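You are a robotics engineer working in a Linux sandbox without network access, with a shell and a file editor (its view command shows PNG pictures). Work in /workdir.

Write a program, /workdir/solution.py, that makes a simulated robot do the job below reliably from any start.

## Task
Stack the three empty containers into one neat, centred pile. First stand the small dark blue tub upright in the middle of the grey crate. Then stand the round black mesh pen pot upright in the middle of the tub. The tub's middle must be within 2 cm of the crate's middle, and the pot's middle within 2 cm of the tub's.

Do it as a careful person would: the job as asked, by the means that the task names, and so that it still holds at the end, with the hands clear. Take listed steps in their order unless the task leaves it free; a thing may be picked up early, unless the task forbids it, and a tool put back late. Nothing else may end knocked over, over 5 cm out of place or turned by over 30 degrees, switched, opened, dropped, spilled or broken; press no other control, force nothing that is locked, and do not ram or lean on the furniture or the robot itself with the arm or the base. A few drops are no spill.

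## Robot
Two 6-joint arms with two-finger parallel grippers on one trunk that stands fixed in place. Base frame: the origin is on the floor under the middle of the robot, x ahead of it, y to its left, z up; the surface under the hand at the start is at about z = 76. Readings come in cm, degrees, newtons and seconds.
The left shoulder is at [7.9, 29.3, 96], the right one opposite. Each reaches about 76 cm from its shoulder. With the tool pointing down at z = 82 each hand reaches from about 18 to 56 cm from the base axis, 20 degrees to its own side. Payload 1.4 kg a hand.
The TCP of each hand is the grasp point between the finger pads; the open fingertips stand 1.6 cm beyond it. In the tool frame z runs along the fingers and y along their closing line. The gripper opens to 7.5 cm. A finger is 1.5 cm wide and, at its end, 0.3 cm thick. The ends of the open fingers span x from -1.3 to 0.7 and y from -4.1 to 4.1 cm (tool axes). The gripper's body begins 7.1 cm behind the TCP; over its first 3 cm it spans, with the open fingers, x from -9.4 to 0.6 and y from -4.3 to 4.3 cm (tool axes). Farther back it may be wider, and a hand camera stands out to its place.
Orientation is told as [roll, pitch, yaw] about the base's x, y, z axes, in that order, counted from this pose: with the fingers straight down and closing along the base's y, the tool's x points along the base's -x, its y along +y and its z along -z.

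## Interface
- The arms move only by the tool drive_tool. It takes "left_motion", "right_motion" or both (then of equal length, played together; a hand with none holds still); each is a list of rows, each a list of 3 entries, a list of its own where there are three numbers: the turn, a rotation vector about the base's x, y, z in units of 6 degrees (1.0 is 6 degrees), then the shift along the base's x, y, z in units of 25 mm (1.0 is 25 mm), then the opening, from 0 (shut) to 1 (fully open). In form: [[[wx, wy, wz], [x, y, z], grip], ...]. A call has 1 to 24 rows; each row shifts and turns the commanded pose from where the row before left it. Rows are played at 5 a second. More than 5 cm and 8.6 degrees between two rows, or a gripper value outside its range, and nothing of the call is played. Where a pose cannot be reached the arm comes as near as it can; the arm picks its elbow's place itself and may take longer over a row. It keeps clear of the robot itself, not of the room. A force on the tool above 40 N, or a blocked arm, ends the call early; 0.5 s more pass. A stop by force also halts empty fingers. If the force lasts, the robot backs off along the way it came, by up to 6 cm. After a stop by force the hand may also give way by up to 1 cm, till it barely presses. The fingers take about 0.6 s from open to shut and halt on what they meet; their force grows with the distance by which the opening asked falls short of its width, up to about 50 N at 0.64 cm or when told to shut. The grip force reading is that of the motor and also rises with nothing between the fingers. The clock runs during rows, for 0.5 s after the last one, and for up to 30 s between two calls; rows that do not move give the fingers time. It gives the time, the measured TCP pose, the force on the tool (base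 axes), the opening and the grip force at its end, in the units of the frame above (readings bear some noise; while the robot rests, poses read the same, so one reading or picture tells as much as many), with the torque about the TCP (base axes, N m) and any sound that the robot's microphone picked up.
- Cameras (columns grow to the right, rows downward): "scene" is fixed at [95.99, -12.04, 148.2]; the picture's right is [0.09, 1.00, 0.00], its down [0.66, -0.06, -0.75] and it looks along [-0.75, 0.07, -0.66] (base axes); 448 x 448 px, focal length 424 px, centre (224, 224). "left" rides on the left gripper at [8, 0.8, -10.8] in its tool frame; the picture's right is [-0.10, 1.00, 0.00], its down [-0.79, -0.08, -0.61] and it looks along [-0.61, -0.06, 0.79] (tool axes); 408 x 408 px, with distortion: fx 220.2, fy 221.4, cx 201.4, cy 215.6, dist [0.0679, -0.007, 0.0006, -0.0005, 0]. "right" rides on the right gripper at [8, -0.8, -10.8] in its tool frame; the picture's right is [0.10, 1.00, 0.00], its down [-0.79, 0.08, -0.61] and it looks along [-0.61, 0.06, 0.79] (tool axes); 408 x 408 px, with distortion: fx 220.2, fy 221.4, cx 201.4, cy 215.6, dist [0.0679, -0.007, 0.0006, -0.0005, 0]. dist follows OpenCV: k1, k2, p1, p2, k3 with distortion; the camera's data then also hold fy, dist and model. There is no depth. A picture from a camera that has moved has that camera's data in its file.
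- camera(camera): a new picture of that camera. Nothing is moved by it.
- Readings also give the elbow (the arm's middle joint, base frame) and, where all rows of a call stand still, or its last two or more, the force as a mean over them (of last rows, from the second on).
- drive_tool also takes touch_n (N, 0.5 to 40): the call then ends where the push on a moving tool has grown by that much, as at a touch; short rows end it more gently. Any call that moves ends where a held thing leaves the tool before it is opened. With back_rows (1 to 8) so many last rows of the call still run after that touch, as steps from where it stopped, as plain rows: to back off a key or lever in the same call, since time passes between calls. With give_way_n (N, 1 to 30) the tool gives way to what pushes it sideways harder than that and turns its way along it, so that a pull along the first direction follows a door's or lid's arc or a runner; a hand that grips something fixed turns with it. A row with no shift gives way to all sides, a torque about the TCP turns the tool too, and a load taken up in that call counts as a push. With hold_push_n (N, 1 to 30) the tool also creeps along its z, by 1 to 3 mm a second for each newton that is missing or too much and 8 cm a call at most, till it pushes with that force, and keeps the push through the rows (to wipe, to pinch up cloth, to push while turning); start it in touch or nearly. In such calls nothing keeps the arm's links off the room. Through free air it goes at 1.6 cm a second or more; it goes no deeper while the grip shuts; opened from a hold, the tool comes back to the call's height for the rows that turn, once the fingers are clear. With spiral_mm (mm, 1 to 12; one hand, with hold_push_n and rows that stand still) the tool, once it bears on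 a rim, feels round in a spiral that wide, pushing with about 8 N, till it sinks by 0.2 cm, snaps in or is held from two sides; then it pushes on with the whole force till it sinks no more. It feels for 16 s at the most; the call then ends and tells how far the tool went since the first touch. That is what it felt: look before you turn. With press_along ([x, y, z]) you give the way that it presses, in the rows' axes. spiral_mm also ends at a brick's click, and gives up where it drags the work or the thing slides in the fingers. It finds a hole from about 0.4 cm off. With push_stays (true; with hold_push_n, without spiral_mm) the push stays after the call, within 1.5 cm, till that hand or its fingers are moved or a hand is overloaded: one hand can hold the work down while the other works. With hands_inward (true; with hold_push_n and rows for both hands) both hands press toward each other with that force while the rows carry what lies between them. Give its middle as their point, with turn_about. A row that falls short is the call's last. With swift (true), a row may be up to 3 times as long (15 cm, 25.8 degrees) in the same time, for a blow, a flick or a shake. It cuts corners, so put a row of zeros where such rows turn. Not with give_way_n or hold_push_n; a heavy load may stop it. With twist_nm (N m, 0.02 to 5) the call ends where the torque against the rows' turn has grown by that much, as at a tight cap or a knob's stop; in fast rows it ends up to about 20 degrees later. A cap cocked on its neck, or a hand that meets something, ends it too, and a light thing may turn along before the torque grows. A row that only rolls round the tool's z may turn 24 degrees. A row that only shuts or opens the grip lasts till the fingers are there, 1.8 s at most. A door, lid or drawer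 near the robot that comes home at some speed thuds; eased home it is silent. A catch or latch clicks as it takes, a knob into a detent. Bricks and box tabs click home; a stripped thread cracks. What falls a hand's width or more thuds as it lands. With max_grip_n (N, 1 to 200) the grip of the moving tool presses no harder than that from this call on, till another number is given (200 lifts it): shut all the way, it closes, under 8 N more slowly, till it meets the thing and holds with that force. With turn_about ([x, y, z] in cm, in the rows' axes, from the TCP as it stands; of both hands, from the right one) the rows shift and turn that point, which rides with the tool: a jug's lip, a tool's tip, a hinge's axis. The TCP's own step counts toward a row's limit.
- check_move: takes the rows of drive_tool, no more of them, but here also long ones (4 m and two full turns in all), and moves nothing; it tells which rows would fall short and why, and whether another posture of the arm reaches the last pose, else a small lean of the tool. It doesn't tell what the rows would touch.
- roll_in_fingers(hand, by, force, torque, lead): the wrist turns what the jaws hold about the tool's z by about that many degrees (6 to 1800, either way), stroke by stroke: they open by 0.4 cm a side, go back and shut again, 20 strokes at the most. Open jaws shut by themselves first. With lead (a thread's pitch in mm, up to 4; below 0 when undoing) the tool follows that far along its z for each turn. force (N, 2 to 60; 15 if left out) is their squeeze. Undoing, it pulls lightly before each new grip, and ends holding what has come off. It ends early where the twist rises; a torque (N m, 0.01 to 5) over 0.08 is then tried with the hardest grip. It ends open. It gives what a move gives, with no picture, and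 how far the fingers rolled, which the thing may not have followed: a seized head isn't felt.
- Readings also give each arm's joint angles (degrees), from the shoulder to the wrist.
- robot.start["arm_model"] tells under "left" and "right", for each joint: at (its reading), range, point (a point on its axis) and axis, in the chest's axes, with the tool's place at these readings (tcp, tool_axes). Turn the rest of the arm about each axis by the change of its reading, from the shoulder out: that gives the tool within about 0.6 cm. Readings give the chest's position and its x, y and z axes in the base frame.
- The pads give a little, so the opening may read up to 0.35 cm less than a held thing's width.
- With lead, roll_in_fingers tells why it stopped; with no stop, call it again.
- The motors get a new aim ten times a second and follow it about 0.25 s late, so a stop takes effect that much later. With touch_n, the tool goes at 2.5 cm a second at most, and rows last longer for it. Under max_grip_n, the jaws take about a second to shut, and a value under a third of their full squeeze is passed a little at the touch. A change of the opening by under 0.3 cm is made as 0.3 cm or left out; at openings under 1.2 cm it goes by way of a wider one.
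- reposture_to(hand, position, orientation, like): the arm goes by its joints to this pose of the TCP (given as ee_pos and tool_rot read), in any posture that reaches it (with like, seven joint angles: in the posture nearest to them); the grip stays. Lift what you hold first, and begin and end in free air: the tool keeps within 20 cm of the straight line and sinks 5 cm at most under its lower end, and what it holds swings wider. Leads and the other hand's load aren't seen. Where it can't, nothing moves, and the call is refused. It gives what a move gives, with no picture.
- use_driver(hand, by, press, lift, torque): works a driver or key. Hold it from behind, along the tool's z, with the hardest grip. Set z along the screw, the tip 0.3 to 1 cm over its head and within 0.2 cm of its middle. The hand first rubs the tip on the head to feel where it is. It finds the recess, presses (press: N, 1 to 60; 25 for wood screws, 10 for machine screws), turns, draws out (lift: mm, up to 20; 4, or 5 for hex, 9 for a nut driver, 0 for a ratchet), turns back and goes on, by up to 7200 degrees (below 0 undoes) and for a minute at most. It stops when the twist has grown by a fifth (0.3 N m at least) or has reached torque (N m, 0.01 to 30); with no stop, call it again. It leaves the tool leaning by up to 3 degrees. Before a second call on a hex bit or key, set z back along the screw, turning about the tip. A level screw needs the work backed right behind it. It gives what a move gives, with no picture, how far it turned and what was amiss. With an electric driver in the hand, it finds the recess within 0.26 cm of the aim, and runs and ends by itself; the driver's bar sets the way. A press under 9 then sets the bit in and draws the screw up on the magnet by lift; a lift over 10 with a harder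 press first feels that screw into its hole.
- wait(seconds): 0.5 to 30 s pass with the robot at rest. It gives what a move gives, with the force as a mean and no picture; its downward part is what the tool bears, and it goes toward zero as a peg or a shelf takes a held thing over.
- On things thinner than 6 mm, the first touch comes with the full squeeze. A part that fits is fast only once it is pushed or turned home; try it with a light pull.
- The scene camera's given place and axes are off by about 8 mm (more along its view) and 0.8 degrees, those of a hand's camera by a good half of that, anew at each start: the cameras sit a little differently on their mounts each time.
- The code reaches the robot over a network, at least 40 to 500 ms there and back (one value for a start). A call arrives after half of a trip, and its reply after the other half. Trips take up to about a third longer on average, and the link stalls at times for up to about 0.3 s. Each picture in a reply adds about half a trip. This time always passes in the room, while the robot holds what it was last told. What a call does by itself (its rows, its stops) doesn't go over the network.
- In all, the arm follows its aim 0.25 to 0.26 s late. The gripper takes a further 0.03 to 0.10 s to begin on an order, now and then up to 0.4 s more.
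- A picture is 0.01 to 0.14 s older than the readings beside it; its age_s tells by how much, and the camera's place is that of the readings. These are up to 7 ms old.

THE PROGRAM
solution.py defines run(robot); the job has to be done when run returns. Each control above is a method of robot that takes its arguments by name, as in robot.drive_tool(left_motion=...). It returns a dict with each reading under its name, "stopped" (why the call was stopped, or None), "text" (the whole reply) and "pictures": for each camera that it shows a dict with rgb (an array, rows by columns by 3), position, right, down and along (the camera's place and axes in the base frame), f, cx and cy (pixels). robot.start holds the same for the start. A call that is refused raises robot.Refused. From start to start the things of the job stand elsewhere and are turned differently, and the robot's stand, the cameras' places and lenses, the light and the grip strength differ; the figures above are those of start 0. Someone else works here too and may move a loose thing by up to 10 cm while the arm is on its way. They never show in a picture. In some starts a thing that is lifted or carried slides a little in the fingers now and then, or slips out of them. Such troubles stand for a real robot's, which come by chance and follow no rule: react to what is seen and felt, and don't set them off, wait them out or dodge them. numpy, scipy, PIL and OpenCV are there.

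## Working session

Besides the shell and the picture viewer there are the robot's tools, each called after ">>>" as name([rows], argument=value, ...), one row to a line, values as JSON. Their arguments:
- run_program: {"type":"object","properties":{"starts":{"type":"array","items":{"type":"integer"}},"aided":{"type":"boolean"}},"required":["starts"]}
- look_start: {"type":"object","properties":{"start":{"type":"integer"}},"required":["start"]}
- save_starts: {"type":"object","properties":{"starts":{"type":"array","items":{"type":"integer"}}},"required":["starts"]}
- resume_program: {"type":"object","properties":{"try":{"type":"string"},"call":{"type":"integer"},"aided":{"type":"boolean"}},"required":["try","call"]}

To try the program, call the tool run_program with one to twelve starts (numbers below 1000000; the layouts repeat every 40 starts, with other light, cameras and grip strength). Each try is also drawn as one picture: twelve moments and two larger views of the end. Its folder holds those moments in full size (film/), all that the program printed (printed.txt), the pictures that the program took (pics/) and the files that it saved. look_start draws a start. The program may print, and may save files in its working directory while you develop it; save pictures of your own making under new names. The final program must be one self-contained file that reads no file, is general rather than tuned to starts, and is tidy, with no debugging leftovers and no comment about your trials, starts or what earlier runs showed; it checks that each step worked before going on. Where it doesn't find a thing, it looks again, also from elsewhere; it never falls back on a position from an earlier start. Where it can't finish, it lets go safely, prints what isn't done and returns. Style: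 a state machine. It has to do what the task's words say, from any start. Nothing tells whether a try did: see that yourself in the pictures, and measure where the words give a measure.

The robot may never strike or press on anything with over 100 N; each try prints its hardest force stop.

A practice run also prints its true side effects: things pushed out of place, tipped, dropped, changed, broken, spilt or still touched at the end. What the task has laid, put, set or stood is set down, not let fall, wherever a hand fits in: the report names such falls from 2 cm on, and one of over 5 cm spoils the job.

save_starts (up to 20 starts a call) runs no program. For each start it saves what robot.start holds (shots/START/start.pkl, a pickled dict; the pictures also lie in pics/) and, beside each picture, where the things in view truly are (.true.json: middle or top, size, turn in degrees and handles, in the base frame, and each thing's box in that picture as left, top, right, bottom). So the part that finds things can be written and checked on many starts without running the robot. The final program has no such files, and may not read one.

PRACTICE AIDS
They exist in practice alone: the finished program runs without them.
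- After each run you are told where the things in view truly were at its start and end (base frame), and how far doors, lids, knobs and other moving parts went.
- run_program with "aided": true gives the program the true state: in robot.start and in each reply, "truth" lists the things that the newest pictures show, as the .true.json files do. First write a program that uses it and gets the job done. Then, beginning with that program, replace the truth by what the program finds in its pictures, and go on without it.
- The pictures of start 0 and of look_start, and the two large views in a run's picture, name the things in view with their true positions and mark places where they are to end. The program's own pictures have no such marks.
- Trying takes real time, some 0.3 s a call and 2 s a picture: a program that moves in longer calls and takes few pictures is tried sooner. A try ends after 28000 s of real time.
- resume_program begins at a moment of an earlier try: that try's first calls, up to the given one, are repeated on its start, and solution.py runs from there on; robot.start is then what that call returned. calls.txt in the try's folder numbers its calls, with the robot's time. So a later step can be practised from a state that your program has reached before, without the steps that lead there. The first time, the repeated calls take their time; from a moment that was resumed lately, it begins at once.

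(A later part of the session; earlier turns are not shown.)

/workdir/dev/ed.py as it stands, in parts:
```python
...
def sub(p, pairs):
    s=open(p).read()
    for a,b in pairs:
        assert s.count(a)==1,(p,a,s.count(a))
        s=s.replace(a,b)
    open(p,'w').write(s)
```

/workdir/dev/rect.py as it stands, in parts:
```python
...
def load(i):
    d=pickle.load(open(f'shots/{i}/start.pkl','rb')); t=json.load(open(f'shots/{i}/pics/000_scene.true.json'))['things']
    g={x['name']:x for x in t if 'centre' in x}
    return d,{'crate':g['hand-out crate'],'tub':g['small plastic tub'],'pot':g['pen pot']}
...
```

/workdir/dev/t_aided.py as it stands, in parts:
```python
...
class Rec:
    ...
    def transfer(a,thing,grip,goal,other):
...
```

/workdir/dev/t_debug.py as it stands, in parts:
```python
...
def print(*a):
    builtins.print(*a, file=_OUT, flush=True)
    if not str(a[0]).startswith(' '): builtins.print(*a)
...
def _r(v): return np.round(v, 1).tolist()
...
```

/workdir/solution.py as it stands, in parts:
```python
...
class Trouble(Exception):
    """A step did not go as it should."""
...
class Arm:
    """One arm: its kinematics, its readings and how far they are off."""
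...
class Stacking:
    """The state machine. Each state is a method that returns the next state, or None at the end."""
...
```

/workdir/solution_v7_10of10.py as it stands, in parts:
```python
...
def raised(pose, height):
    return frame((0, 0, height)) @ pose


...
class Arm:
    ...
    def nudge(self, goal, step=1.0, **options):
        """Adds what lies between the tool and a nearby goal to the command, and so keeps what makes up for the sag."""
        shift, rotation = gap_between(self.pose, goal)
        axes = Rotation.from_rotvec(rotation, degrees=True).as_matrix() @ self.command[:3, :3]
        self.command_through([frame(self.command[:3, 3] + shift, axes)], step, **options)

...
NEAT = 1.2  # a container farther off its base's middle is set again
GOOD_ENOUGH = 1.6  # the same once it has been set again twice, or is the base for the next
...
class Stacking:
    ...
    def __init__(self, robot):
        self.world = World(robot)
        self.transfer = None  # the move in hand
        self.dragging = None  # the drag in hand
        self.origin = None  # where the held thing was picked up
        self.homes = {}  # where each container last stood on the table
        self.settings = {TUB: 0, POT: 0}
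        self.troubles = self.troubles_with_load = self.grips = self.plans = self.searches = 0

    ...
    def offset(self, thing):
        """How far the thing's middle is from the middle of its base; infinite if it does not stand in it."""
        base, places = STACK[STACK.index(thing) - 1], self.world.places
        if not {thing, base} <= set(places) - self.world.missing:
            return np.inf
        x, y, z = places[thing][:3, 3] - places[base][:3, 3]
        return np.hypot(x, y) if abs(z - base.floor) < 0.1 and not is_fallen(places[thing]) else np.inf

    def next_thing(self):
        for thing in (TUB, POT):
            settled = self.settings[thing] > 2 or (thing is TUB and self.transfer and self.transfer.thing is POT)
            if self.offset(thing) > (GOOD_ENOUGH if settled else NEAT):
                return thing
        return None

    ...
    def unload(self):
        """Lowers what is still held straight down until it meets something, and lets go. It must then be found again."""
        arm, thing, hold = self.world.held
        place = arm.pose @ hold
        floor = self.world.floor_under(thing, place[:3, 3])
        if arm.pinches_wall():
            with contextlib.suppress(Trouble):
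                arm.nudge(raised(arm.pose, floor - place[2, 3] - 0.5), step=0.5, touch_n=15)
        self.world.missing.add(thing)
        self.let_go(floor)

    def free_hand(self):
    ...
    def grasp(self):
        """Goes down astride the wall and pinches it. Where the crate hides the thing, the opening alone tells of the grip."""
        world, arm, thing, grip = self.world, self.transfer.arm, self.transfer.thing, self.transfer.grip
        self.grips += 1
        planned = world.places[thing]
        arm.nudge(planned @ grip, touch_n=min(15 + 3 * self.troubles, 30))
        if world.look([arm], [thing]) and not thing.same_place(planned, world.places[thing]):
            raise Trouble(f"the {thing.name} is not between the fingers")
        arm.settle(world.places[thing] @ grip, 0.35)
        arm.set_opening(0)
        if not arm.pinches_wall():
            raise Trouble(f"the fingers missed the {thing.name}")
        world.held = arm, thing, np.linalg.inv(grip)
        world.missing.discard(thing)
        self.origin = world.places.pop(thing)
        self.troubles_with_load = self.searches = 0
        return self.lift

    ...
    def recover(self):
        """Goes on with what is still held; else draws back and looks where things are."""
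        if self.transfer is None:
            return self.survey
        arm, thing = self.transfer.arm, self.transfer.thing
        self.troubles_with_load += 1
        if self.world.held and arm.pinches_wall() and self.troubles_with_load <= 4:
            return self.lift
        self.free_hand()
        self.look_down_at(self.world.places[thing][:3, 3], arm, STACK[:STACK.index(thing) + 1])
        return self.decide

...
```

View /workdir/runs/035_start1054/film.png

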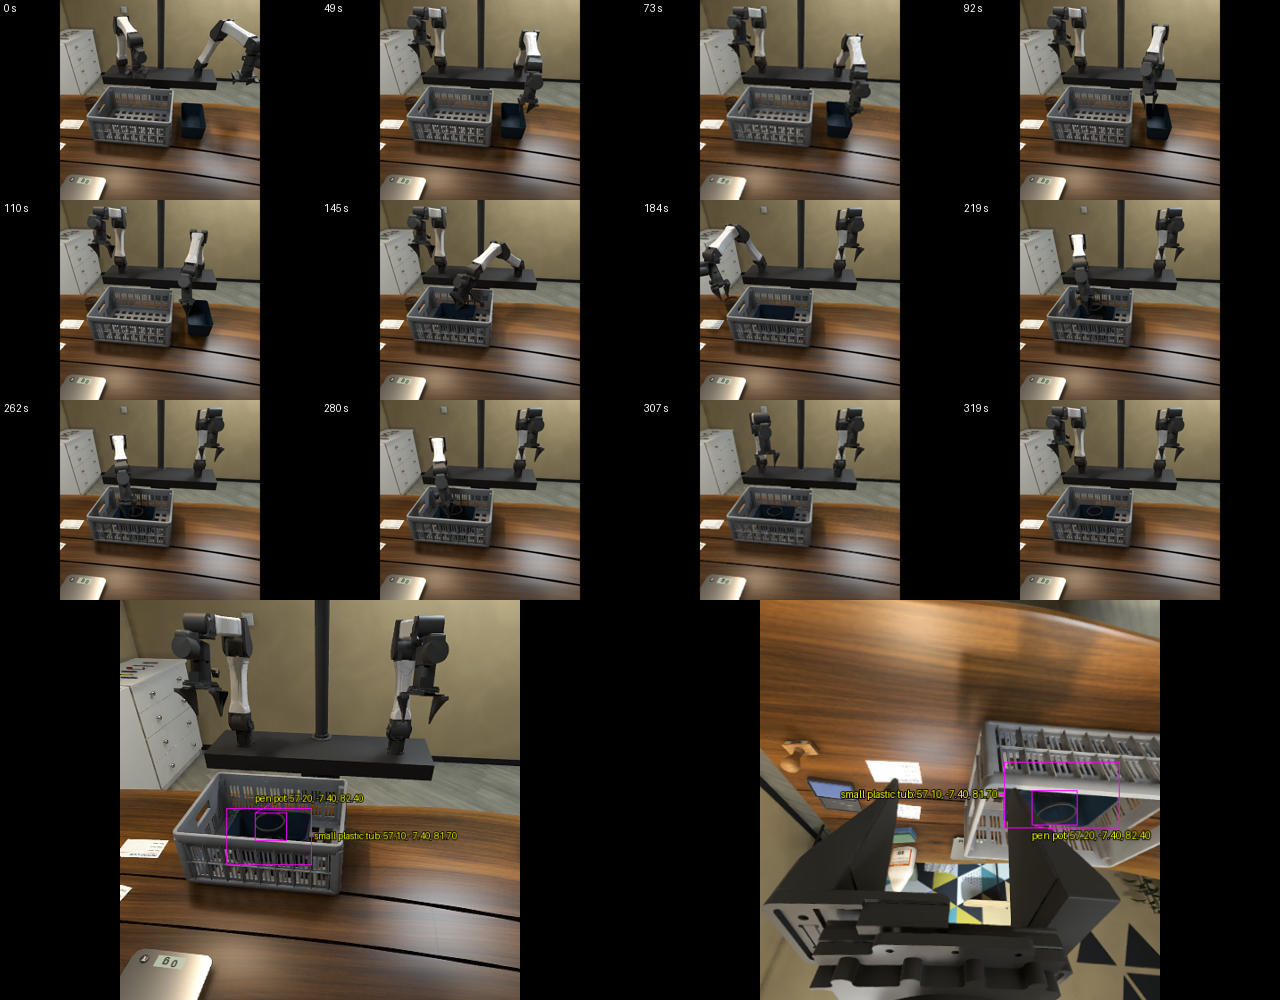

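>>> run_program(starts=[1060,1061,1062,1063,1064,1065,1066,1067,1068,1069,1070,1071])

```text
start 1060: the program ran to its end; ended at 261 s after 109 calls; force stops 0; side effects: none; picture: runs/036_start1060/film.png
truly, at the start (base frame, cm): small plastic tub middle [49.0, 24.0, 80.5], turned 0.0 degrees; crate top [52.0, -7.0, 77.2], turned -90.0 degrees; pen pot middle [43.0, -37.0, 80.9], turned -90.0 degrees; small plastic tub top [49.0, 24.0, 76.3], turned 0.0 degrees; hand-out crate middle [52.0, -7.0, 84.5], turned -90.0 degrees; wet wipe pack middle [38.4, 73.8, 78.5], turned -40.0 degrees; travel wipe sachet middle [40.3, 78.8, 81.5], turned -78.0 degrees; packing card middle [55.0, -46.0, 76.0], turned -86.0 degrees; wet wipe pack middle [55.2, 75.9, 83.6], turned -7.0 degrees; wet wipe pack middle [46.4, 80.9, 78.5], turned -37.0 degrees
truly, at the end (base frame, cm): small plastic tub middle [52.1, -7.0, 81.7], turned -90.0 degrees; pen pot middle [52.0, -6.9, 82.4], turned -93.0 degrees; hand-out crate middle [52.0, -7.0, 84.5], turned -90.0 degrees; packing card middle [55.0, -46.0, 76.0], turned -86.0 degrees
truly, parts that move: kitchen scale tare button slides from 0 (shut) to 2 (open) mm: -0 at the start, -0 to -0 on the way, -0 at the end
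Done: the tub is 0.1 cm off the crate's middle, the pot 0.3 cm off the tub's.

start 1061: the program ran to its end; ended at 297 s after 118 calls; force stops 0; side effects: none; picture: runs/036_start1061/film.png
truly, at the start (base frame, cm): small plastic tub middle [49.0, 29.0, 80.5], turned 0.0 degrees; crate top [52.0, -2.0, 77.2], turned -90.0 degrees; pen pot middle [43.0, -32.0, 80.9], turned -90.0 degrees; small plastic tub top [49.0, 29.0, 76.3], turned 0.0 degrees; hand-out crate middle [52.0, -2.0, 84.5], turned -90.0 degrees; wet wipe pack middle [38.4, 78.8, 78.5], turned -40.0 degrees; travel wipe sachet middle [40.3, 83.8, 81.5], turned -78.0 degrees
truly, at the end (base frame, cm): small plastic tub middle [51.8, -2.0, 81.7], turned -90.0 degrees; pen pot middle [52.1, -1.7, 82.4], turned -77.0 degrees; packing card middle [55.0, -41.0, 76.0], turned -86.0 degrees
Done: the tub is 0.2 cm off the crate's middle, the pot 0.3 cm off the tub's.

start 1062: the program ran to its end; ended at 282 s after 122 calls; force stops 0; side effects: none; picture: runs/036_start1062/film.png
truly, at the start (base frame, cm): small plastic tub middle [54.0, 29.0, 80.5], turned 0.0 degrees; crate top [57.0, -2.0, 77.2], turned -90.0 degrees; pen pot middle [48.0, -32.0, 80.9], turned -90.0 degrees; small plastic tub top [54.0, 29.0, 76.3], turned 0.0 degrees; hand-out crate middle [57.0, -2.0, 84.5], turned -90.0 degrees; wet wipe pack middle [43.4, 78.8, 78.5], turned -40.0 degrees; travel wipe sachet middle [45.3, 83.8, 81.5], turned -78.0 degrees
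truly, at the end (base frame, cm): small plastic tub middle [57.5, -2.1, 81.7], turned -90.0 degrees; crate top [57.0, -2.0, 77.2], turned -90.0 degrees; pen pot middle [58.4, -1.7, 82.4], turned -100.0 degrees
truly, parts that move: kitchen scale tare button slides from 0 (shut) to 2 (open) mm: -0 at the start, -0 to -0 on the way, -0 at the end
Done: the tub is 0.6 cm off the crate's middle, the pot 0.3 cm off the tub's.

start 1063: the program ran to its end; ended at 204 s after 85 calls; force stops 0; side effects: none; picture: runs/036_start1063/film.png
truly, at the start (base frame, cm): small plastic tub middle [39.0, 34.0, 80.5], turned 0.0 degrees; crate top [42.0, 3.0, 77.2], turned -90.0 degrees; pen pot middle [33.0, -27.0, 80.9], turned -90.0 degrees; small plastic tub top [39.0, 34.0, 76.3], turned 0.0 degrees; hand-out crate middle [42.0, 3.0, 84.5], turned -90.0 degrees; packing card middle [45.0, -36.0, 76.0], turned -86.0 degrees
truly, at the end (base frame, cm): small plastic tub middle [41.8, 2.9, 81.7], turned -91.0 degrees; crate top [42.0, 3.0, 77.2], turned -90.0 degrees; pen pot middle [42.0, 3.1, 82.4], turned -90.0 degrees; small plastic tub top [41.8, 2.9, 77.5], turned -91.0 degrees; packing card middle [45.0, -36.0, 76.0], turned -86.0 degrees; rubber stamp middle [39.0, -55.0, 79.9], turned -80.0 degrees; hand-out crate middle [42.0, 3.0, 84.5], turned -90.0 degrees
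truly, parts that move: kitchen scale tare button slides from 0 (shut) to 2 (open) mm: -0 at the start, -0 to -0 on the way, -0 at the end
Done: the tub is 0.2 cm off the crate's middle, the pot 0.2 cm off the tub's.

start 1064: the program ran to its end; ended at 259 s after 101 calls; force stops 0; side effects: none; picture: runs/036_start1064/film.png
truly, at the start (base frame, cm): small plastic tub middle [54.0, 24.0, 80.5], turned 0.0 degrees; crate top [57.0, -7.0, 77.2], turned -90.0 degrees; pen pot middle [48.0, -37.0, 80.9], turned -90.0 degrees; small plastic tub top [54.0, 24.0, 76.3], turned 0.0 degrees; hand-out crate middle [57.0, -7.0, 84.5], turned -90.0 degrees; wet wipe pack middle [43.4, 73.8, 78.5], turned -40.0 degrees; travel wipe sachet middle [45.3, 78.8, 81.5], turned -78.0 degrees
truly, at the end (base frame, cm): small plastic tub middle [55.7, -7.1, 81.7], turned -89.0 degrees; pen pot middle [55.8, -7.2, 82.4], turned -89.0 degrees
carry: the left arm stopped in row 11 (left hand): the held thing left the tool; the commanded pose is now the measured one
Done: the tub is 1.1 cm off the crate's middle, the pot 0.3 cm off the tub's.

start 1065: the program ran to its end; ended at 256 s after 114 calls; force stops 0; side effects: none; picture: runs/036_start1065/film.png
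truly, at the start (base frame, cm): small plastic tub middle [44.0, 24.0, 80.5], turned 0.0 degrees; crate top [47.0, -7.0, 77.2], turned -90.0 degrees; pen pot middle [38.0, -37.0, 80.9], turned -90.0 degrees; small plastic tub top [44.0, 24.0, 76.3], turned 0.0 degrees; hand-out crate middle [47.0, -7.0, 84.5], turned -90.0 degrees; wet wipe pack middle [33.4, 73.8, 78.5], turned -40.0 degrees; travel wipe sachet middle [35.3, 78.8, 81.5], turned -78.0 degrees; wet wipe pack middle [50.2, 75.9, 83.6], turned -7.0 degrees; wet wipe pack middle [41.4, 80.9, 78.5], turned -37.0 degrees; wet wipe pack middle [60.8, 71.2, 78.5], turned -4.0 degrees; wet wipe pack middle [59.2, 81.5, 87.6], turned -88.0 degrees
truly, at the end (base frame, cm): small plastic tub middle [47.6, -7.6, 81.7], turned -90.0 degrees; pen pot middle [47.9, -7.4, 82.4], turned -90.0 degrees; small plastic tub top [47.6, -7.6, 77.5], turned -90.0 degrees; packing card middle [50.0, -46.0, 76.0], turned -86.0 degrees; hand-out crate middle [47.0, -7.0, 84.5], turned -90.0 degrees
truly, parts that move: kitchen scale tare button slides from 0 (shut) to 2 (open) mm: -0 at the start, -0 to -0 on the way, -0 at the end
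Done: the tub is 0.9 cm off the crate's middle, the pot 0.4 cm off the tub's.

start 1066: the program ran to its end; ended at 232 s after 83 calls; force stops 0; side effects: none; picture: runs/036_start1066/film.png
truly, at the start (base frame, cm): small plastic tub middle [44.0, 34.0, 80.5], turned 0.0 degrees; crate top [47.0, 3.0, 77.2], turned -90.0 degrees; pen pot middle [38.0, -27.0, 80.9], turned -90.0 degrees; small plastic tub top [44.0, 34.0, 76.3], turned 0.0 degrees; hand-out crate middle [47.0, 3.0, 84.5], turned -90.0 degrees
truly, at the end (base frame, cm): small plastic tub middle [47.2, 3.0, 81.7], turned -89.0 degrees; pen pot middle [47.4, 3.3, 82.4], turned -100.0 degrees; packing card middle [50.0, -36.0, 76.0], turned -86.0 degrees; rubber stamp middle [44.0, -55.0, 79.9], turned -80.0 degrees; hand-out crate middle [47.0, 3.0, 84.5], turned -90.0 degrees
truly, parts that move: kitchen scale tare button slides from 0 (shut) to 2 (open) mm: -0 at the start, -0 to -0 on the way, -0 at the end
Done: the tub is 0.2 cm off the crate's middle, the pot 0.2 cm off the tub's.

start 1067: the program ran to its end; ended at 205 s after 84 calls; force stops 0; side effects: none; picture: runs/036_start1067/film.png
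truly, at the start (base frame, cm): small plastic tub middle [44.0, 34.0, 80.5], turned 0.0 degrees; crate top [47.0, 3.0, 77.2], turned -90.0 degrees; pen pot middle [38.0, -27.0, 80.9], turned -90.0 degrees; small plastic tub top [44.0, 34.0, 76.3], turned 0.0 degrees; hand-out crate middle [47.0, 3.0, 84.5], turned -90.0 degrees; wet wipe pack middle [33.4, 83.8, 78.5], turned -40.0 degrees
truly, at the end (base frame, cm): small plastic tub middle [47.1, 2.8, 81.7], turned -90.0 degrees; pen pot middle [47.3, 3.0, 82.4], turned -91.0 degrees; packing card middle [50.0, -36.0, 76.0], turned -86.0 degrees; rubber stamp middle [44.0, -55.0, 79.9], turned -80.0 degrees; hand-out crate middle [47.0, 3.0, 84.5], turned -90.0 degrees
truly, parts that move: kitchen scale tare button slides from 0 (shut) to 2 (open) mm: -0 at the start, -0 to -0 on the way, -0 at the end
Done: the tub is 0.3 cm off the crate's middle, the pot 0.4 cm off the tub's.

start 1068: the program ran to its end; ended at 246 s after 103 calls; force stops 0; side effects: none; picture: runs/036_start1068/film.png
truly, at the start (base frame, cm): small plastic tub middle [39.0, 34.0, 80.5], turned 0.0 degrees; crate top [42.0, 3.0, 77.2], turned -90.0 degrees; pen pot middle [33.0, -27.0, 80.9], turned -90.0 degrees; small plastic tub top [39.0, 34.0, 76.3], turned 0.0 degrees; hand-out crate middle [42.0, 3.0, 84.5], turned -90.0 degrees; wet wipe pack middle [28.4, 83.8, 78.5], turned -40.0 degrees; travel wipe sachet middle [30.3, 88.8, 81.5], turned -78.0 degrees; wet wipe pack middle [45.2, 85.9, 83.6], turned -7.0 degrees; wet wipe pack middle [36.4, 90.9, 78.5], turned -37.0 degrees; wet wipe pack middle [55.8, 81.2, 78.5], turned -4.0 degrees; wet wipe pack middle [54.2, 91.5, 87.6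], turned -88.0 degrees; packing card middle [45.0, -36.0, 76.0], turned -86.0 degrees
truly, at the end (base frame, cm): small plastic tub middle [41.8, 2.9, 81.7], turned -90.0 degrees; crate top [42.0, 3.0, 77.2], turned -90.0 degrees; pen pot middle [42.2, 3.1, 82.4], turned -96.0 degrees; small plastic tub top [41.8, 2.9, 77.5], turned -90.0 degrees; packing card middle [45.0, -36.0, 76.0], turned -86.0 degrees; rubber stamp middle [39.0, -55.0, 79.9], turned -80.0 degrees; hand-out crate middle [42.0, 3.0, 84.5], turned -90.0 degrees
truly, parts that move: kitchen scale tare button slides from 0 (shut) to 2 (open) mm: -0 at the start, -0 to -0 on the way, -0 at the end
carry: the left arm stopped in row 8 (left hand): the held thing left the tool; the commanded pose is now the measured one
Done: the tub is 0.2 cm off the crate's middle, the pot 0.4 cm off the tub's.

start 1069: the program ran to its end; ended at 463 s after 157 calls; force stops 0; side effects: none; picture: runs/036_start1069/film.png
truly, at the start (base frame, cm): small plastic tub middle [49.0, 24.0, 80.5], turned 0.0 degrees; crate top [52.0, -7.0, 77.2], turned -90.0 degrees; pen pot middle [43.0, -37.0, 80.9], turned -90.0 degrees; small plastic tub top [49.0, 24.0, 76.3], turned 0.0 degrees; hand-out crate middle [52.0, -7.0, 84.5], turned -90.0 degrees; wet wipe pack middle [38.4, 73.8, 78.5], turned -40.0 degrees; travel wipe sachet middle [40.3, 78.8, 81.5], turned -78.0 degrees; wet wipe pack middle [55.2, 75.9, 83.6], turned -7.0 degrees; wet wipe pack middle [46.4, 80.9, 78.5], turned -37.0 degrees; wet wipe pack middle [65.8, 71.2, 78.5], turned -4.0 degrees; wet wipe pack middle [64.2, 81.5, 87.6], turned -88.0 degrees; wet wipe pack middle [54.7, 89.8, 83.4], turned -165.0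 degrees; wet wipe pack middle [51.4, 90.6, 78.5], turned -33.0 degrees
truly, at the end (base frame, cm): small plastic tub middle [51.9, -6.9, 81.7], turned -90.0 degrees; pen pot middle [52.5, -6.5, 82.4], turned -52.0 degrees; hand-out crate middle [52.0, -7.0, 84.5], turned -90.0 degrees; packing card middle [55.1, -46.1, 76.0], turned -87.0 degrees
truly, parts that move: kitchen scale tare button slides from 0 (shut) to 2 (open) mm: -0 at the start, -0 to -0 on the way, -0 at the end
carry: the right arm stopped in row 6 (right hand): the held thing left the tool; the commanded pose is now the measured one
align: the right arm stopped in row 1 (right hand): the held thing left the tool; the commanded pose is now the measured one
Done: the tub is 0.2 cm off the crate's middle, the pot 0.9 cm off the tub's.

start 1070: the program ran to its end; ended at 240 s after 88 calls; force stops 0; side effects: none; picture: runs/036_start1070/film.png
truly, at the start (base frame, cm): small plastic tub middle [39.0, 24.0, 80.5], turned 0.0 degrees; crate top [42.0, -7.0, 77.2], turned -90.0 degrees; pen pot middle [33.0, -37.0, 80.9], turned -90.0 degrees; small plastic tub top [39.0, 24.0, 76.3], turned 0.0 degrees; hand-out crate middle [42.0, -7.0, 84.5], turned -90.0 degrees; packing card middle [45.0, -46.0, 76.0], turned -86.0 degrees
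truly, at the end (base frame, cm): small plastic tub middle [42.1, -7.4, 81.7], turned -1.0 degrees; crate top [42.0, -7.0, 77.2], turned -90.0 degrees; pen pot middle [42.6, -7.3, 82.4], turned -92.0 degrees; small plastic tub top [42.1, -7.4, 77.5], turned -1.0 degrees; packing card middle [45.0, -46.0, 76.0], turned -86.0 degrees; hand-out crate middle [42.0, -7.0, 84.5], turned -90.0 degrees; rubber stamp middle [39.0, -65.0, 79.9], turned -80.0 degrees
Done: the tub is 0.5 cm off the crate's middle, the pot 0.5 cm off the tub's.

start 1071: the program ran to its end; ended at 259 s after 111 calls; force stops 0; side effects: none; picture: runs/036_start1071/film.png
truly, at the start (base frame, cm): small plastic tub middle [44.0, 24.0, 80.5], turned 0.0 degrees; crate top [47.0, -7.0, 77.2], turned -90.0 degrees; pen pot middle [38.0, -37.0, 80.9], turned -90.0 degrees; small plastic tub top [44.0, 24.0, 76.3], turned 0.0 degrees; hand-out crate middle [47.0, -7.0, 84.5], turned -90.0 degrees; wet wipe pack middle [33.4, 73.8, 78.5], turned -40.0 degrees; packing card middle [50.0, -46.0, 76.0], turned -86.0 degrees; travel wipe sachet middle [35.3, 78.8, 81.5], turned -78.0 degrees; wet wipe pack middle [50.2, 75.9, 83.6], turned -7.0 degrees; wet wipe pack middle [41.4, 80.9, 78.5], turned -37.0 degrees
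truly, at the end (base frame, cm): small plastic tub middle [46.8, -6.8, 81.7], turned -91.0 degrees; pen pot middle [46.9, -6.7, 82.4], turned -92.0 degrees; hand-out crate middle [47.0, -7.0, 84.5], turned -90.0 degrees; packing card middle [50.0, -46.0, 76.0], turned -86.0 degrees
truly, parts that move: kitchen scale tare button slides from 0 (shut) to 2 (open) mm: -0 at the start, -0 to -0 on the way, -0 at the end
Done: the tub is 0.4 cm off the crate's middle, the pot 0.1 cm off the tub's.
```

View /workdir/runs/036_start1069/film.png

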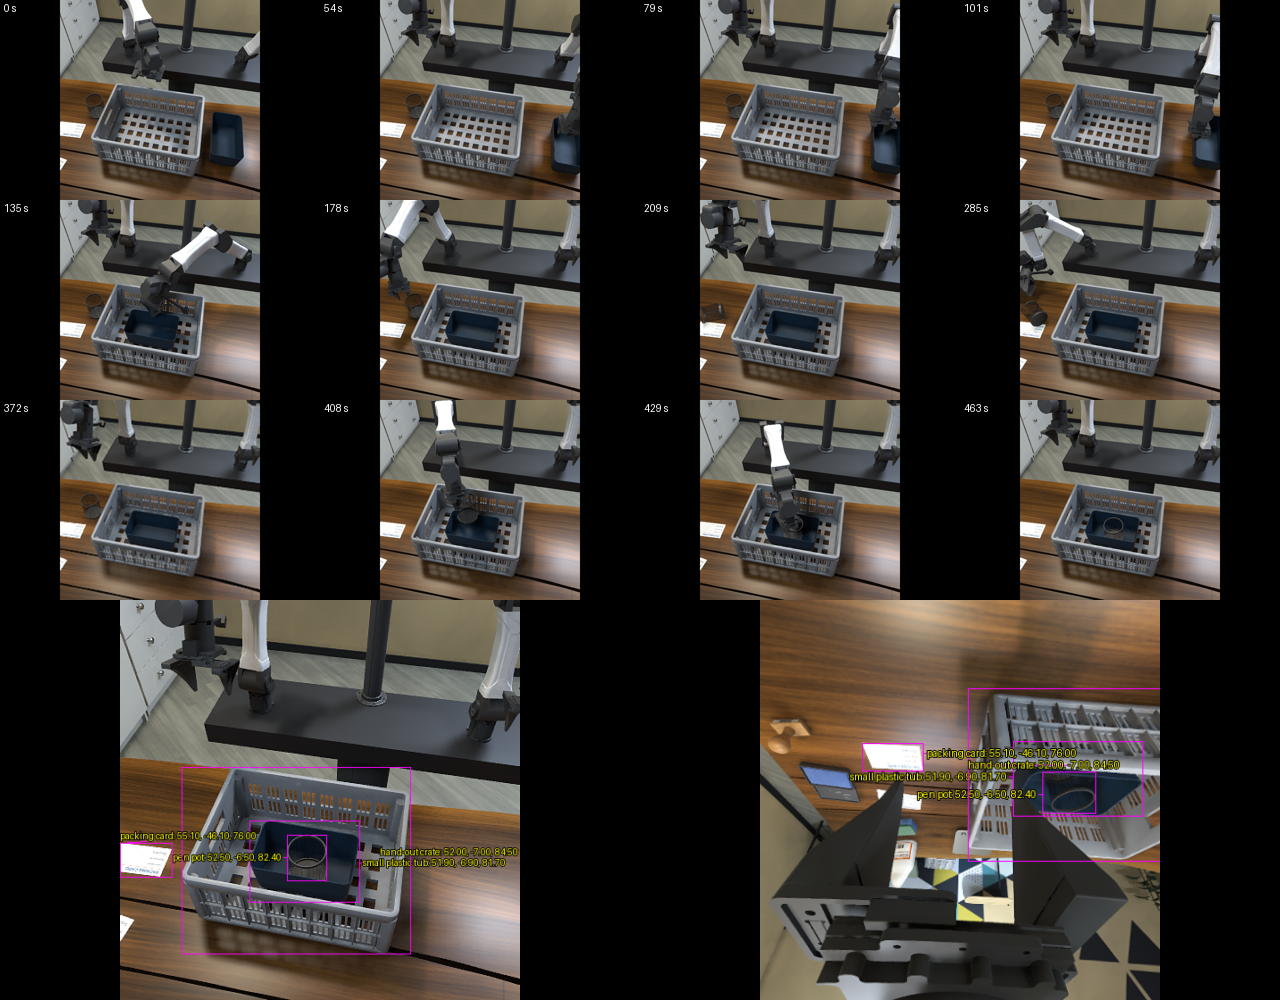

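View /workdir/runs/036_start1064/film.png

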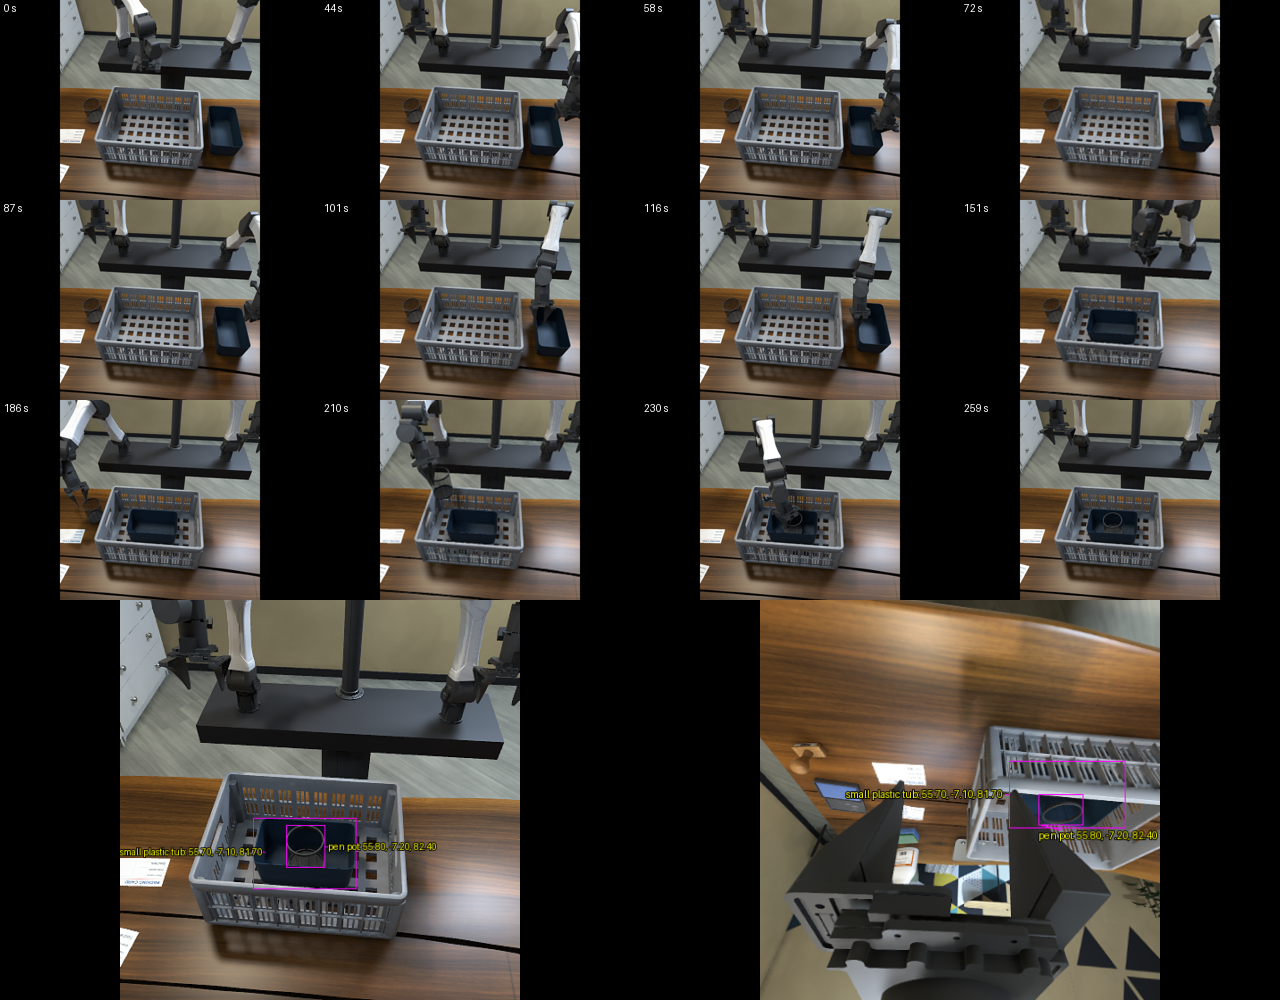

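```bash
cd /workdir && ls runs/036_start1064 runs/036_start1064/pics | head -30; for s in 1064 1068 1069; do echo == $s; grep -n -i -B1 -A2 "left the tool" runs/036_start$s/calls.txt | cut -c1-260; done; sed -n 1,3p runs/036_start1064/calls.txt | cut -c1-300
```

```text
runs/036_start1064:
calls.txt
film
film.png
pics
printed.txt
solution.py

runs/036_start1064/pics:
000_left.json
000_left.png
000_right.json
000_right.png
000_scene.json
000_scene.png
004_left.json
004_left.png
005_right.json
005_right.png
006_scene.json
006_scene.png
007_left.json
007_left.png
008_right.json
008_right.png
012_scene.json
012_scene.png
013_left.json
013_left.png
018_scene.json
== 1064
== 1068
== 1069
1 2.5 s drive_tool
2 6.1 s drive_tool
3 6.3 s camera
```

```bash
cd /workdir && export OMP_NUM_THREADS=1 && sed -n 40,70p runs/036_start1064/calls.txt | tr '\n' ';'; echo; ls runs/036_start1064/pics | grep png | tr '\n' ' '; echo; python3 - <<'EOF'
import json,glob
for f in sorted(glob.glob('runs/036_start1064/pics/0[4-7]*_left.json')):
    d=json.load(open(f)); print(f[-13:], d['position'])
EOF
cat dev/mont.py
```

```text
40 95.0 s camera;41 99.5 s drive_tool;42 100.7 s drive_tool;43 100.9 s camera;44 101.3 s camera;45 107.5 s drive_tool;46 107.7 s camera;47 108.1 s camera;48 112.4 s drive_tool;49 113.9 s drive_tool;50 115.4 s drive_tool;51 115.7 s camera;52 116.0 s camera;53 126.4 s drive_tool;54 128.1 s drive_tool;55 128.3 s camera;56 128.7 s camera;57 143.2 s drive_tool;58 145.2 s drive_tool;59 146.7 s drive_tool;60 151.2 s drive_tool;61 152.9 s drive_tool;62 153.2 s camera;63 153.5 s camera;64 175.1 s drive_tool;65 176.6 s drive_tool;66 180.2 s drive_tool;67 180.4 s camera;68 180.8 s camera;69 184.8 s drive_tool;70 185.8 s drive_tool;
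000_left.png 000_right.png 000_scene.png 004_left.png 005_right.png 006_scene.png 007_left.png 008_right.png 012_scene.png 013_left.png 018_scene.png 019_left.png 022_scene.png 023_left.png 028_scene.png 029_left.png 032_scene.png 033_left.png 035_scene.png 036_left.png 042_scene.png 043_left.png 047_scene.png 048_left.png 052_scene.png 053_left.png 056_scene.png 057_left.png 062_scene.png 063_left.png 067_scene.png 068_left.png 076_scene.png 077_left.png 082_scene.png 083_right.png 086_scene.png 087_right.png 089_scene.png 090_right.png 093_scene.png 094_right.png 098_scene.png 099_right.png 102_scene.png 103_right.png 105_scene.png 106_right.png 114_scene.png 115_right.png 117_scene.png 118_left.png 119_right.png 
043_left.json [42.85, 34.7, 97.84]
048_left.json [41.77, 22.21, 92.37]
053_left.json [41.64, 21.68, 91.01]
057_left.json [41.81, 21.68, 84.8]
063_left.json [40.83, 22.13, 86.13]
068_left.json [45.21, 8.16, 104.71]
077_left.json [30.01, 13.7, 113.29]
import sys,numpy as np
from PIL import Image, ImageDraw
def mont(files,out,cols=4,size=448,labels=None):
    rows=(len(files)+cols-1)//cols
    M=Image.new('RGB',(cols*size,rows*size))
    for k,f in enumerate(files):
        im=(Image.open(f) if isinstance(f,str) else Image.fromarray(f)).convert('RGB').resize((size,size),Image.LANCZOS)
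        ImageDraw.Draw(im).text((3,3),labels[k] if labels else (f[-28:] if isinstance(f,str) else str(k)),fill=(255,255,0))
        M.paste(im,((k%cols)*size,(k//cols)*size))
    M.save(out)
if __name__=='__main__':
    mont(sys.argv[4:],sys.argv[1],int(sys.argv[2]),int(sys.argv[3]))
```

```bash
cd /workdir && export OMP_NUM_THREADS=1 OPENBLAS_NUM_THREADS=1 && cp solution.py solution_v7_22of22.py && rm solution_v7_10of10.py && PYTHONPATH=dev python3 - <<'EOF'
from ed import sub
sub('src/f_job.py',[
("""        self.origin = None  # where the held thing was picked up
""","""        self.origin = None  # where the held thing was picked up
        self.dropped = None  # the container that fell from the fingers: it is set down anew, wherever it has landed
"""),
("""            if self.offset(thing) > (GOOD_ENOUGH if settled else NEAT):
""","""            if thing is self.dropped or self.offset(thing) > (GOOD_ENOUGH if settled else NEAT):
"""),
("""                arm.nudge(raised(arm.pose, floor - place[2, 3] - 0.5), step=0.5, touch_n=15)
""","""                arm.nudge(raised(arm.pose, floor - place[2, 3] - 0.5), step=0.5, touch_n=15)
        elif place[2, 3] > floor + 2:
            self.dropped = thing
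"""),
("""        self.origin = world.places.pop(thing)
""","""        self.origin, self.dropped = world.places.pop(thing), None
"""),
("""        self.troubles_with_load += 1
""","""        self.troubles_with_load, self.dropped = self.troubles_with_load + 1, None
"""),
])
EOF
cat dev/t_debug.py dev/t_drop.py
```

```text
# ---- development harness: logs what the program above does
import pickle, time, builtins, traceback
_OUT = None
def print(*a):
    builtins.print(*a, file=_OUT, flush=True)
    if not str(a[0]).startswith(' '): builtins.print(*a)
_NM = {'hand-out crate': CRATE, 'small plastic tub': TUB, 'pen pot': POT}
def tilt_of(pose): return np.degrees(np.arccos(np.clip(pose[..., 2, 2], -1, 1)))
def _r(v): return np.round(v, 1).tolist()
class _Rec:
    def __init__(s, r): s.r = r; s.start = r.start; s.log = [('start', {}, r.start)]; s.Refused = r.Refused; s.truth = {}; s.tag = ''; s.t = 0
    def __getattr__(s, n):
        def f(**k):
            o = getattr(s.r, n)(**k); s.log.append((n, dict(k, tag=s.tag), o)); s.t = o.get('t', s.t)
            if n == 'camera': s.truth.update({_NM[t['name']]: t for t in o.get('truth', []) if 'centre' in t and t['name'] in _NM})
            if n == 'drive_tool':
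                sd = 'left' if 'left_motion' in k else 'right'
                print(f"    #{len(s.log)-1} {sd[0]} n{len(k[sd+'_motion'])} {_r(o[sd+'_ee_pos'])} {_r(o[sd+'_tool_rot'])} F{_r(o[sd+'_contact_force'])} w{o[sd+'_width']} t{o['t']}", o['stopped'] or '', *[f'{q}: {o[q]}' for q in o if 'reach' in q or 'sound' in q])
            return o
        return f
def _draw(rgb, pic, fit):
    im = cv2.resize((255*(rgb/255.)**.6).astype('u1'), None, fx=1.5, fy=1.5, interpolation=cv2.INTER_CUBIC)
    for (p, sh), rows in fit.rows.items():
        if p is pic and len(rows):
            for a, b in zip(pic.pixels(fit.poses[pic.camera], moved(fit.poses[sh], rows[:, :3])), fit.support[pic, sh]):
                cv2.circle(im, tuple(np.clip((a+.5)*6-2, -9999, 9999).astype(int).tolist()), 5, (0, 255, 0) if b > .5 else (255, 255, 0) if b > .25 else (255, 0, 0), -1, cv2.LINE_AA, 2)
    return im[..., ::-1]
_run = run
def run(robot):
    global _OUT, plan_path
    _OUT = open('dbg.txt', 'w'); R = _Rec(robot); n = [0]; T0 = time.process_time()
    look = World.look
    def look2(w, arms, seek=()):
        arms = list(arms); cams = ['scene'] + [a.side for a in arms]
        R.truth = {}; t0 = time.process_time(); ok = look(w, arms, seek); missed = w.missing; f = w.fit; n[0] += 1
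        e = {t: f.poses[t][:3, 3] + f.poses[t][:3, 2] * t.height / 2 for t in STACK if t in f.poses}
        s = ' '.join(f"{t.name[0]}{_r(v)}" + (f"e{_r(v-R.truth[t]['centre'])}" if t in R.truth else '') + (f"tilt{tilt_of(f.poses[t]):.0f}/{R.truth.get(t,{}).get('tilt')}" if (w.held and w.held[1] is t) or is_fallen(f.poses[t]) else '') for t, v in e.items())
        if POT in R.truth and R.truth[POT].get('tilt', 0) > 8 and POT not in e: s += f" TRUE{R.truth[POT]['centre']}tilt{R.truth[POT]['tilt']}yaw{R.truth[POT]['yaw']}"
        a = w.arms.get(cams[-1], w.arms['left'])
        print(f"  look{n[0]} {[t.name[0] for t in seek]} miss{[t.name[0] for t in missed]} {s} h{_r(a.shift)}{_r(Rotation.from_matrix(a.twist).as_rotvec(degrees=True))}",
              ' '.join(f'{p.camera[0]}{sh.name[0]}{v.mean():.2f}/{len(v)}' for (p, sh), v in f.support.items()), f'{time.process_time()-t0:.1f}s',
              f'hold{_r(np.concatenate(gap_between(np.eye(4), w.held[2] @ J[0].transfer.grip)))}' if w.held else '')
        for p, (_, _, o) in zip(w.pictures, R.log[-len(cams):]): cv2.imwrite(f'look{n[0]:02d}_{R.tag}_{p.camera}.jpg', _draw(o['pictures'][p.camera]['rgb'], p, f))
        return ok
    World.look = look2
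    pp = plan_path
    def pp2(*a):
        t0 = time.process_time(); p = pp(*a); q = np.vstack([[a[0].pose], p]); m = clearances(q, a[2], a[3]).min(-1); sp = a[0].spare_reach(q); print(f'   path n{len(p)} margin {m[1:].min():.2f} start {m[0]:.1f} mid {m[len(m)//4:-len(m)//4].min():.1f} spare {sp[0]:.1f} {sp[1:].min():.1f} top {q[:,2,3].max():.0f} to {_r(tool_coords(a[1]))} {time.process_time()-t0:.1f}s'); return p
    plan_path = pp2
    J = [None]; saved = {}
    for name in [k for k, v in vars(Stacking).items() if k in 'survey search decide drag approach grasp lift carry align set_down inspect finish recover give_up'.split()]:
        def wrap(fn, name=name):
            def g(self):
                J[0] = self; R.tag = name; print(f' == {name} t{R.t} cpu{time.process_time()-T0:.0f}'); nxt = fn(self)
                if name == 'decide' and nxt == self.approach:
                    t = self.transfer; print(f"   plan {t.arm.side} {t.thing.name}->{t.base and t.base.name} merit {t.merit:.2f} margin {t.margin:.2f} grip{_r(t.grip[:3,3])} {_r(tool_coords(self.world.places[t.thing] @ t.grip))} {_r(tool_coords(self.resting_pose() @ t.grip))}")
                return nxt
            g.__name__ = name; return g
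        saved[name] = getattr(Stacking, name); setattr(Stacking, name, wrap(saved[name]))
    try: _run(R)
    except Exception: print(traceback.format_exc()); raise
    finally:
        pickle.dump(R.log, open('log.pkl', 'wb')); World.look = look; plan_path = pp
        for k, v in saved.items(): setattr(Stacking, k, v)


# ---- development harness: lets the load fall once, at a random point of its way
DROP_THINGS = (TUB, POT)
STOP_AFTER = False
class _End(BaseException): pass
_run2 = run
def run(robot):
    rng = np.random.default_rng(int(abs(robot.start['left_ee_pos'][0] * 100 + robot.start['right_ee_pos'][1] * 10000)))
    victim = DROP_THINGS[rng.integers(len(DROP_THINGS))]; left = [rng.uniform(10, 20) if rng.random() < .35 else rng.uniform(44, 62)]; job = []
    init, play, recover = Stacking.__init__, Arm.play, Stacking.recover
    def init2(s, r): init(s, r); job.append(s)
    def play2(arm, rows, **k):
        w = job[0].world
        if w.held and w.held[1] is victim and job[0].transfer.base and left[0] > 0:
            for i, row in enumerate(rows):
                left[0] -= 2.5 * np.linalg.norm(row[1])
                if left[0] <= 0:
                    play(arm, rows[:i] + [[r[0], r[1], 0.2] for r in rows[i:i + 2]])
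                    print('DROP', victim.name, _r(arm.read[:3, 3]))
                    play(arm, [[[0, 0, 0], [0, 0, 0], .2]] * 2); arm.opening = 0; arm.command = arm.read
                    raise Trouble('the held thing left the tool (harness)')
        return play(arm, rows, **k)
    def recover2(s):
        nxt = recover(s)
        if STOP_AFTER:
            t = s.world.robot.truth.get(victim); print('AFTER', t and {k: t[k] for k in t if k in ('centre', 'tilt', 'yaw')}, [m.name for m in s.world.missing]); return None
        return nxt
    recover2.__name__ = 'recover'
    Stacking.__init__, Arm.play, Stacking.recover = init2, play2, recover2
    try: _run2(robot)
    finally: Stacking.__init__, Arm.play, Stacking.recover = init, play, recover
```

```bash
cd /workdir && cat > dev/t_drop3.py <<'EOF'


# ---- development harness: lets each load fall once, late on its way down
_run2 = run
def run(robot):
    rng = np.random.default_rng(int(abs(robot.start['left_ee_pos'][0] * 100 + robot.start['right_ee_pos'][1] * 10000)))
    victims = {TUB, POT}; job = []
    init, play = Stacking.__init__, Arm.play
    def init2(s, r): init(s, r); job.append(s)
    def play2(arm, rows, **k):
        w = job[0].world
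        if w.held and w.held[1] in victims and job[0].transfer.base and 2.5 * sum(r[1][2] for r in rows) < -5 and arm.read[2, 3] + 2.5 * sum(r[1][2] for r in rows) < 92:
            victims.discard(w.held[1]); i = max(len(rows) - int(rng.integers(2, 4)), 0)
            play(arm, rows[:i] + [[r[0], r[1], 0.2] for r in rows[i:i + 2]])
            print('DROP', w.held[1].name, _r(arm.read[:3, 3]))
            play(arm, [[[0, 0, 0], [0, 0, 0], .2]] * 2); arm.opening = 0; arm.command = arm.read
            raise Trouble('the held thing left the tool (harness)')
        return play(arm, rows, **k)
    Stacking.__init__, Arm.play = init2, play2
    try: _run2(robot)
    finally: Stacking.__init__, Arm.play = init, play
EOF
cat src/*.py dev/t_debug.py dev/t_drop3.py > solution.py && python3 -c "import ast;ast.parse(open('solution.py').read())"
```

```text
(no output)
```

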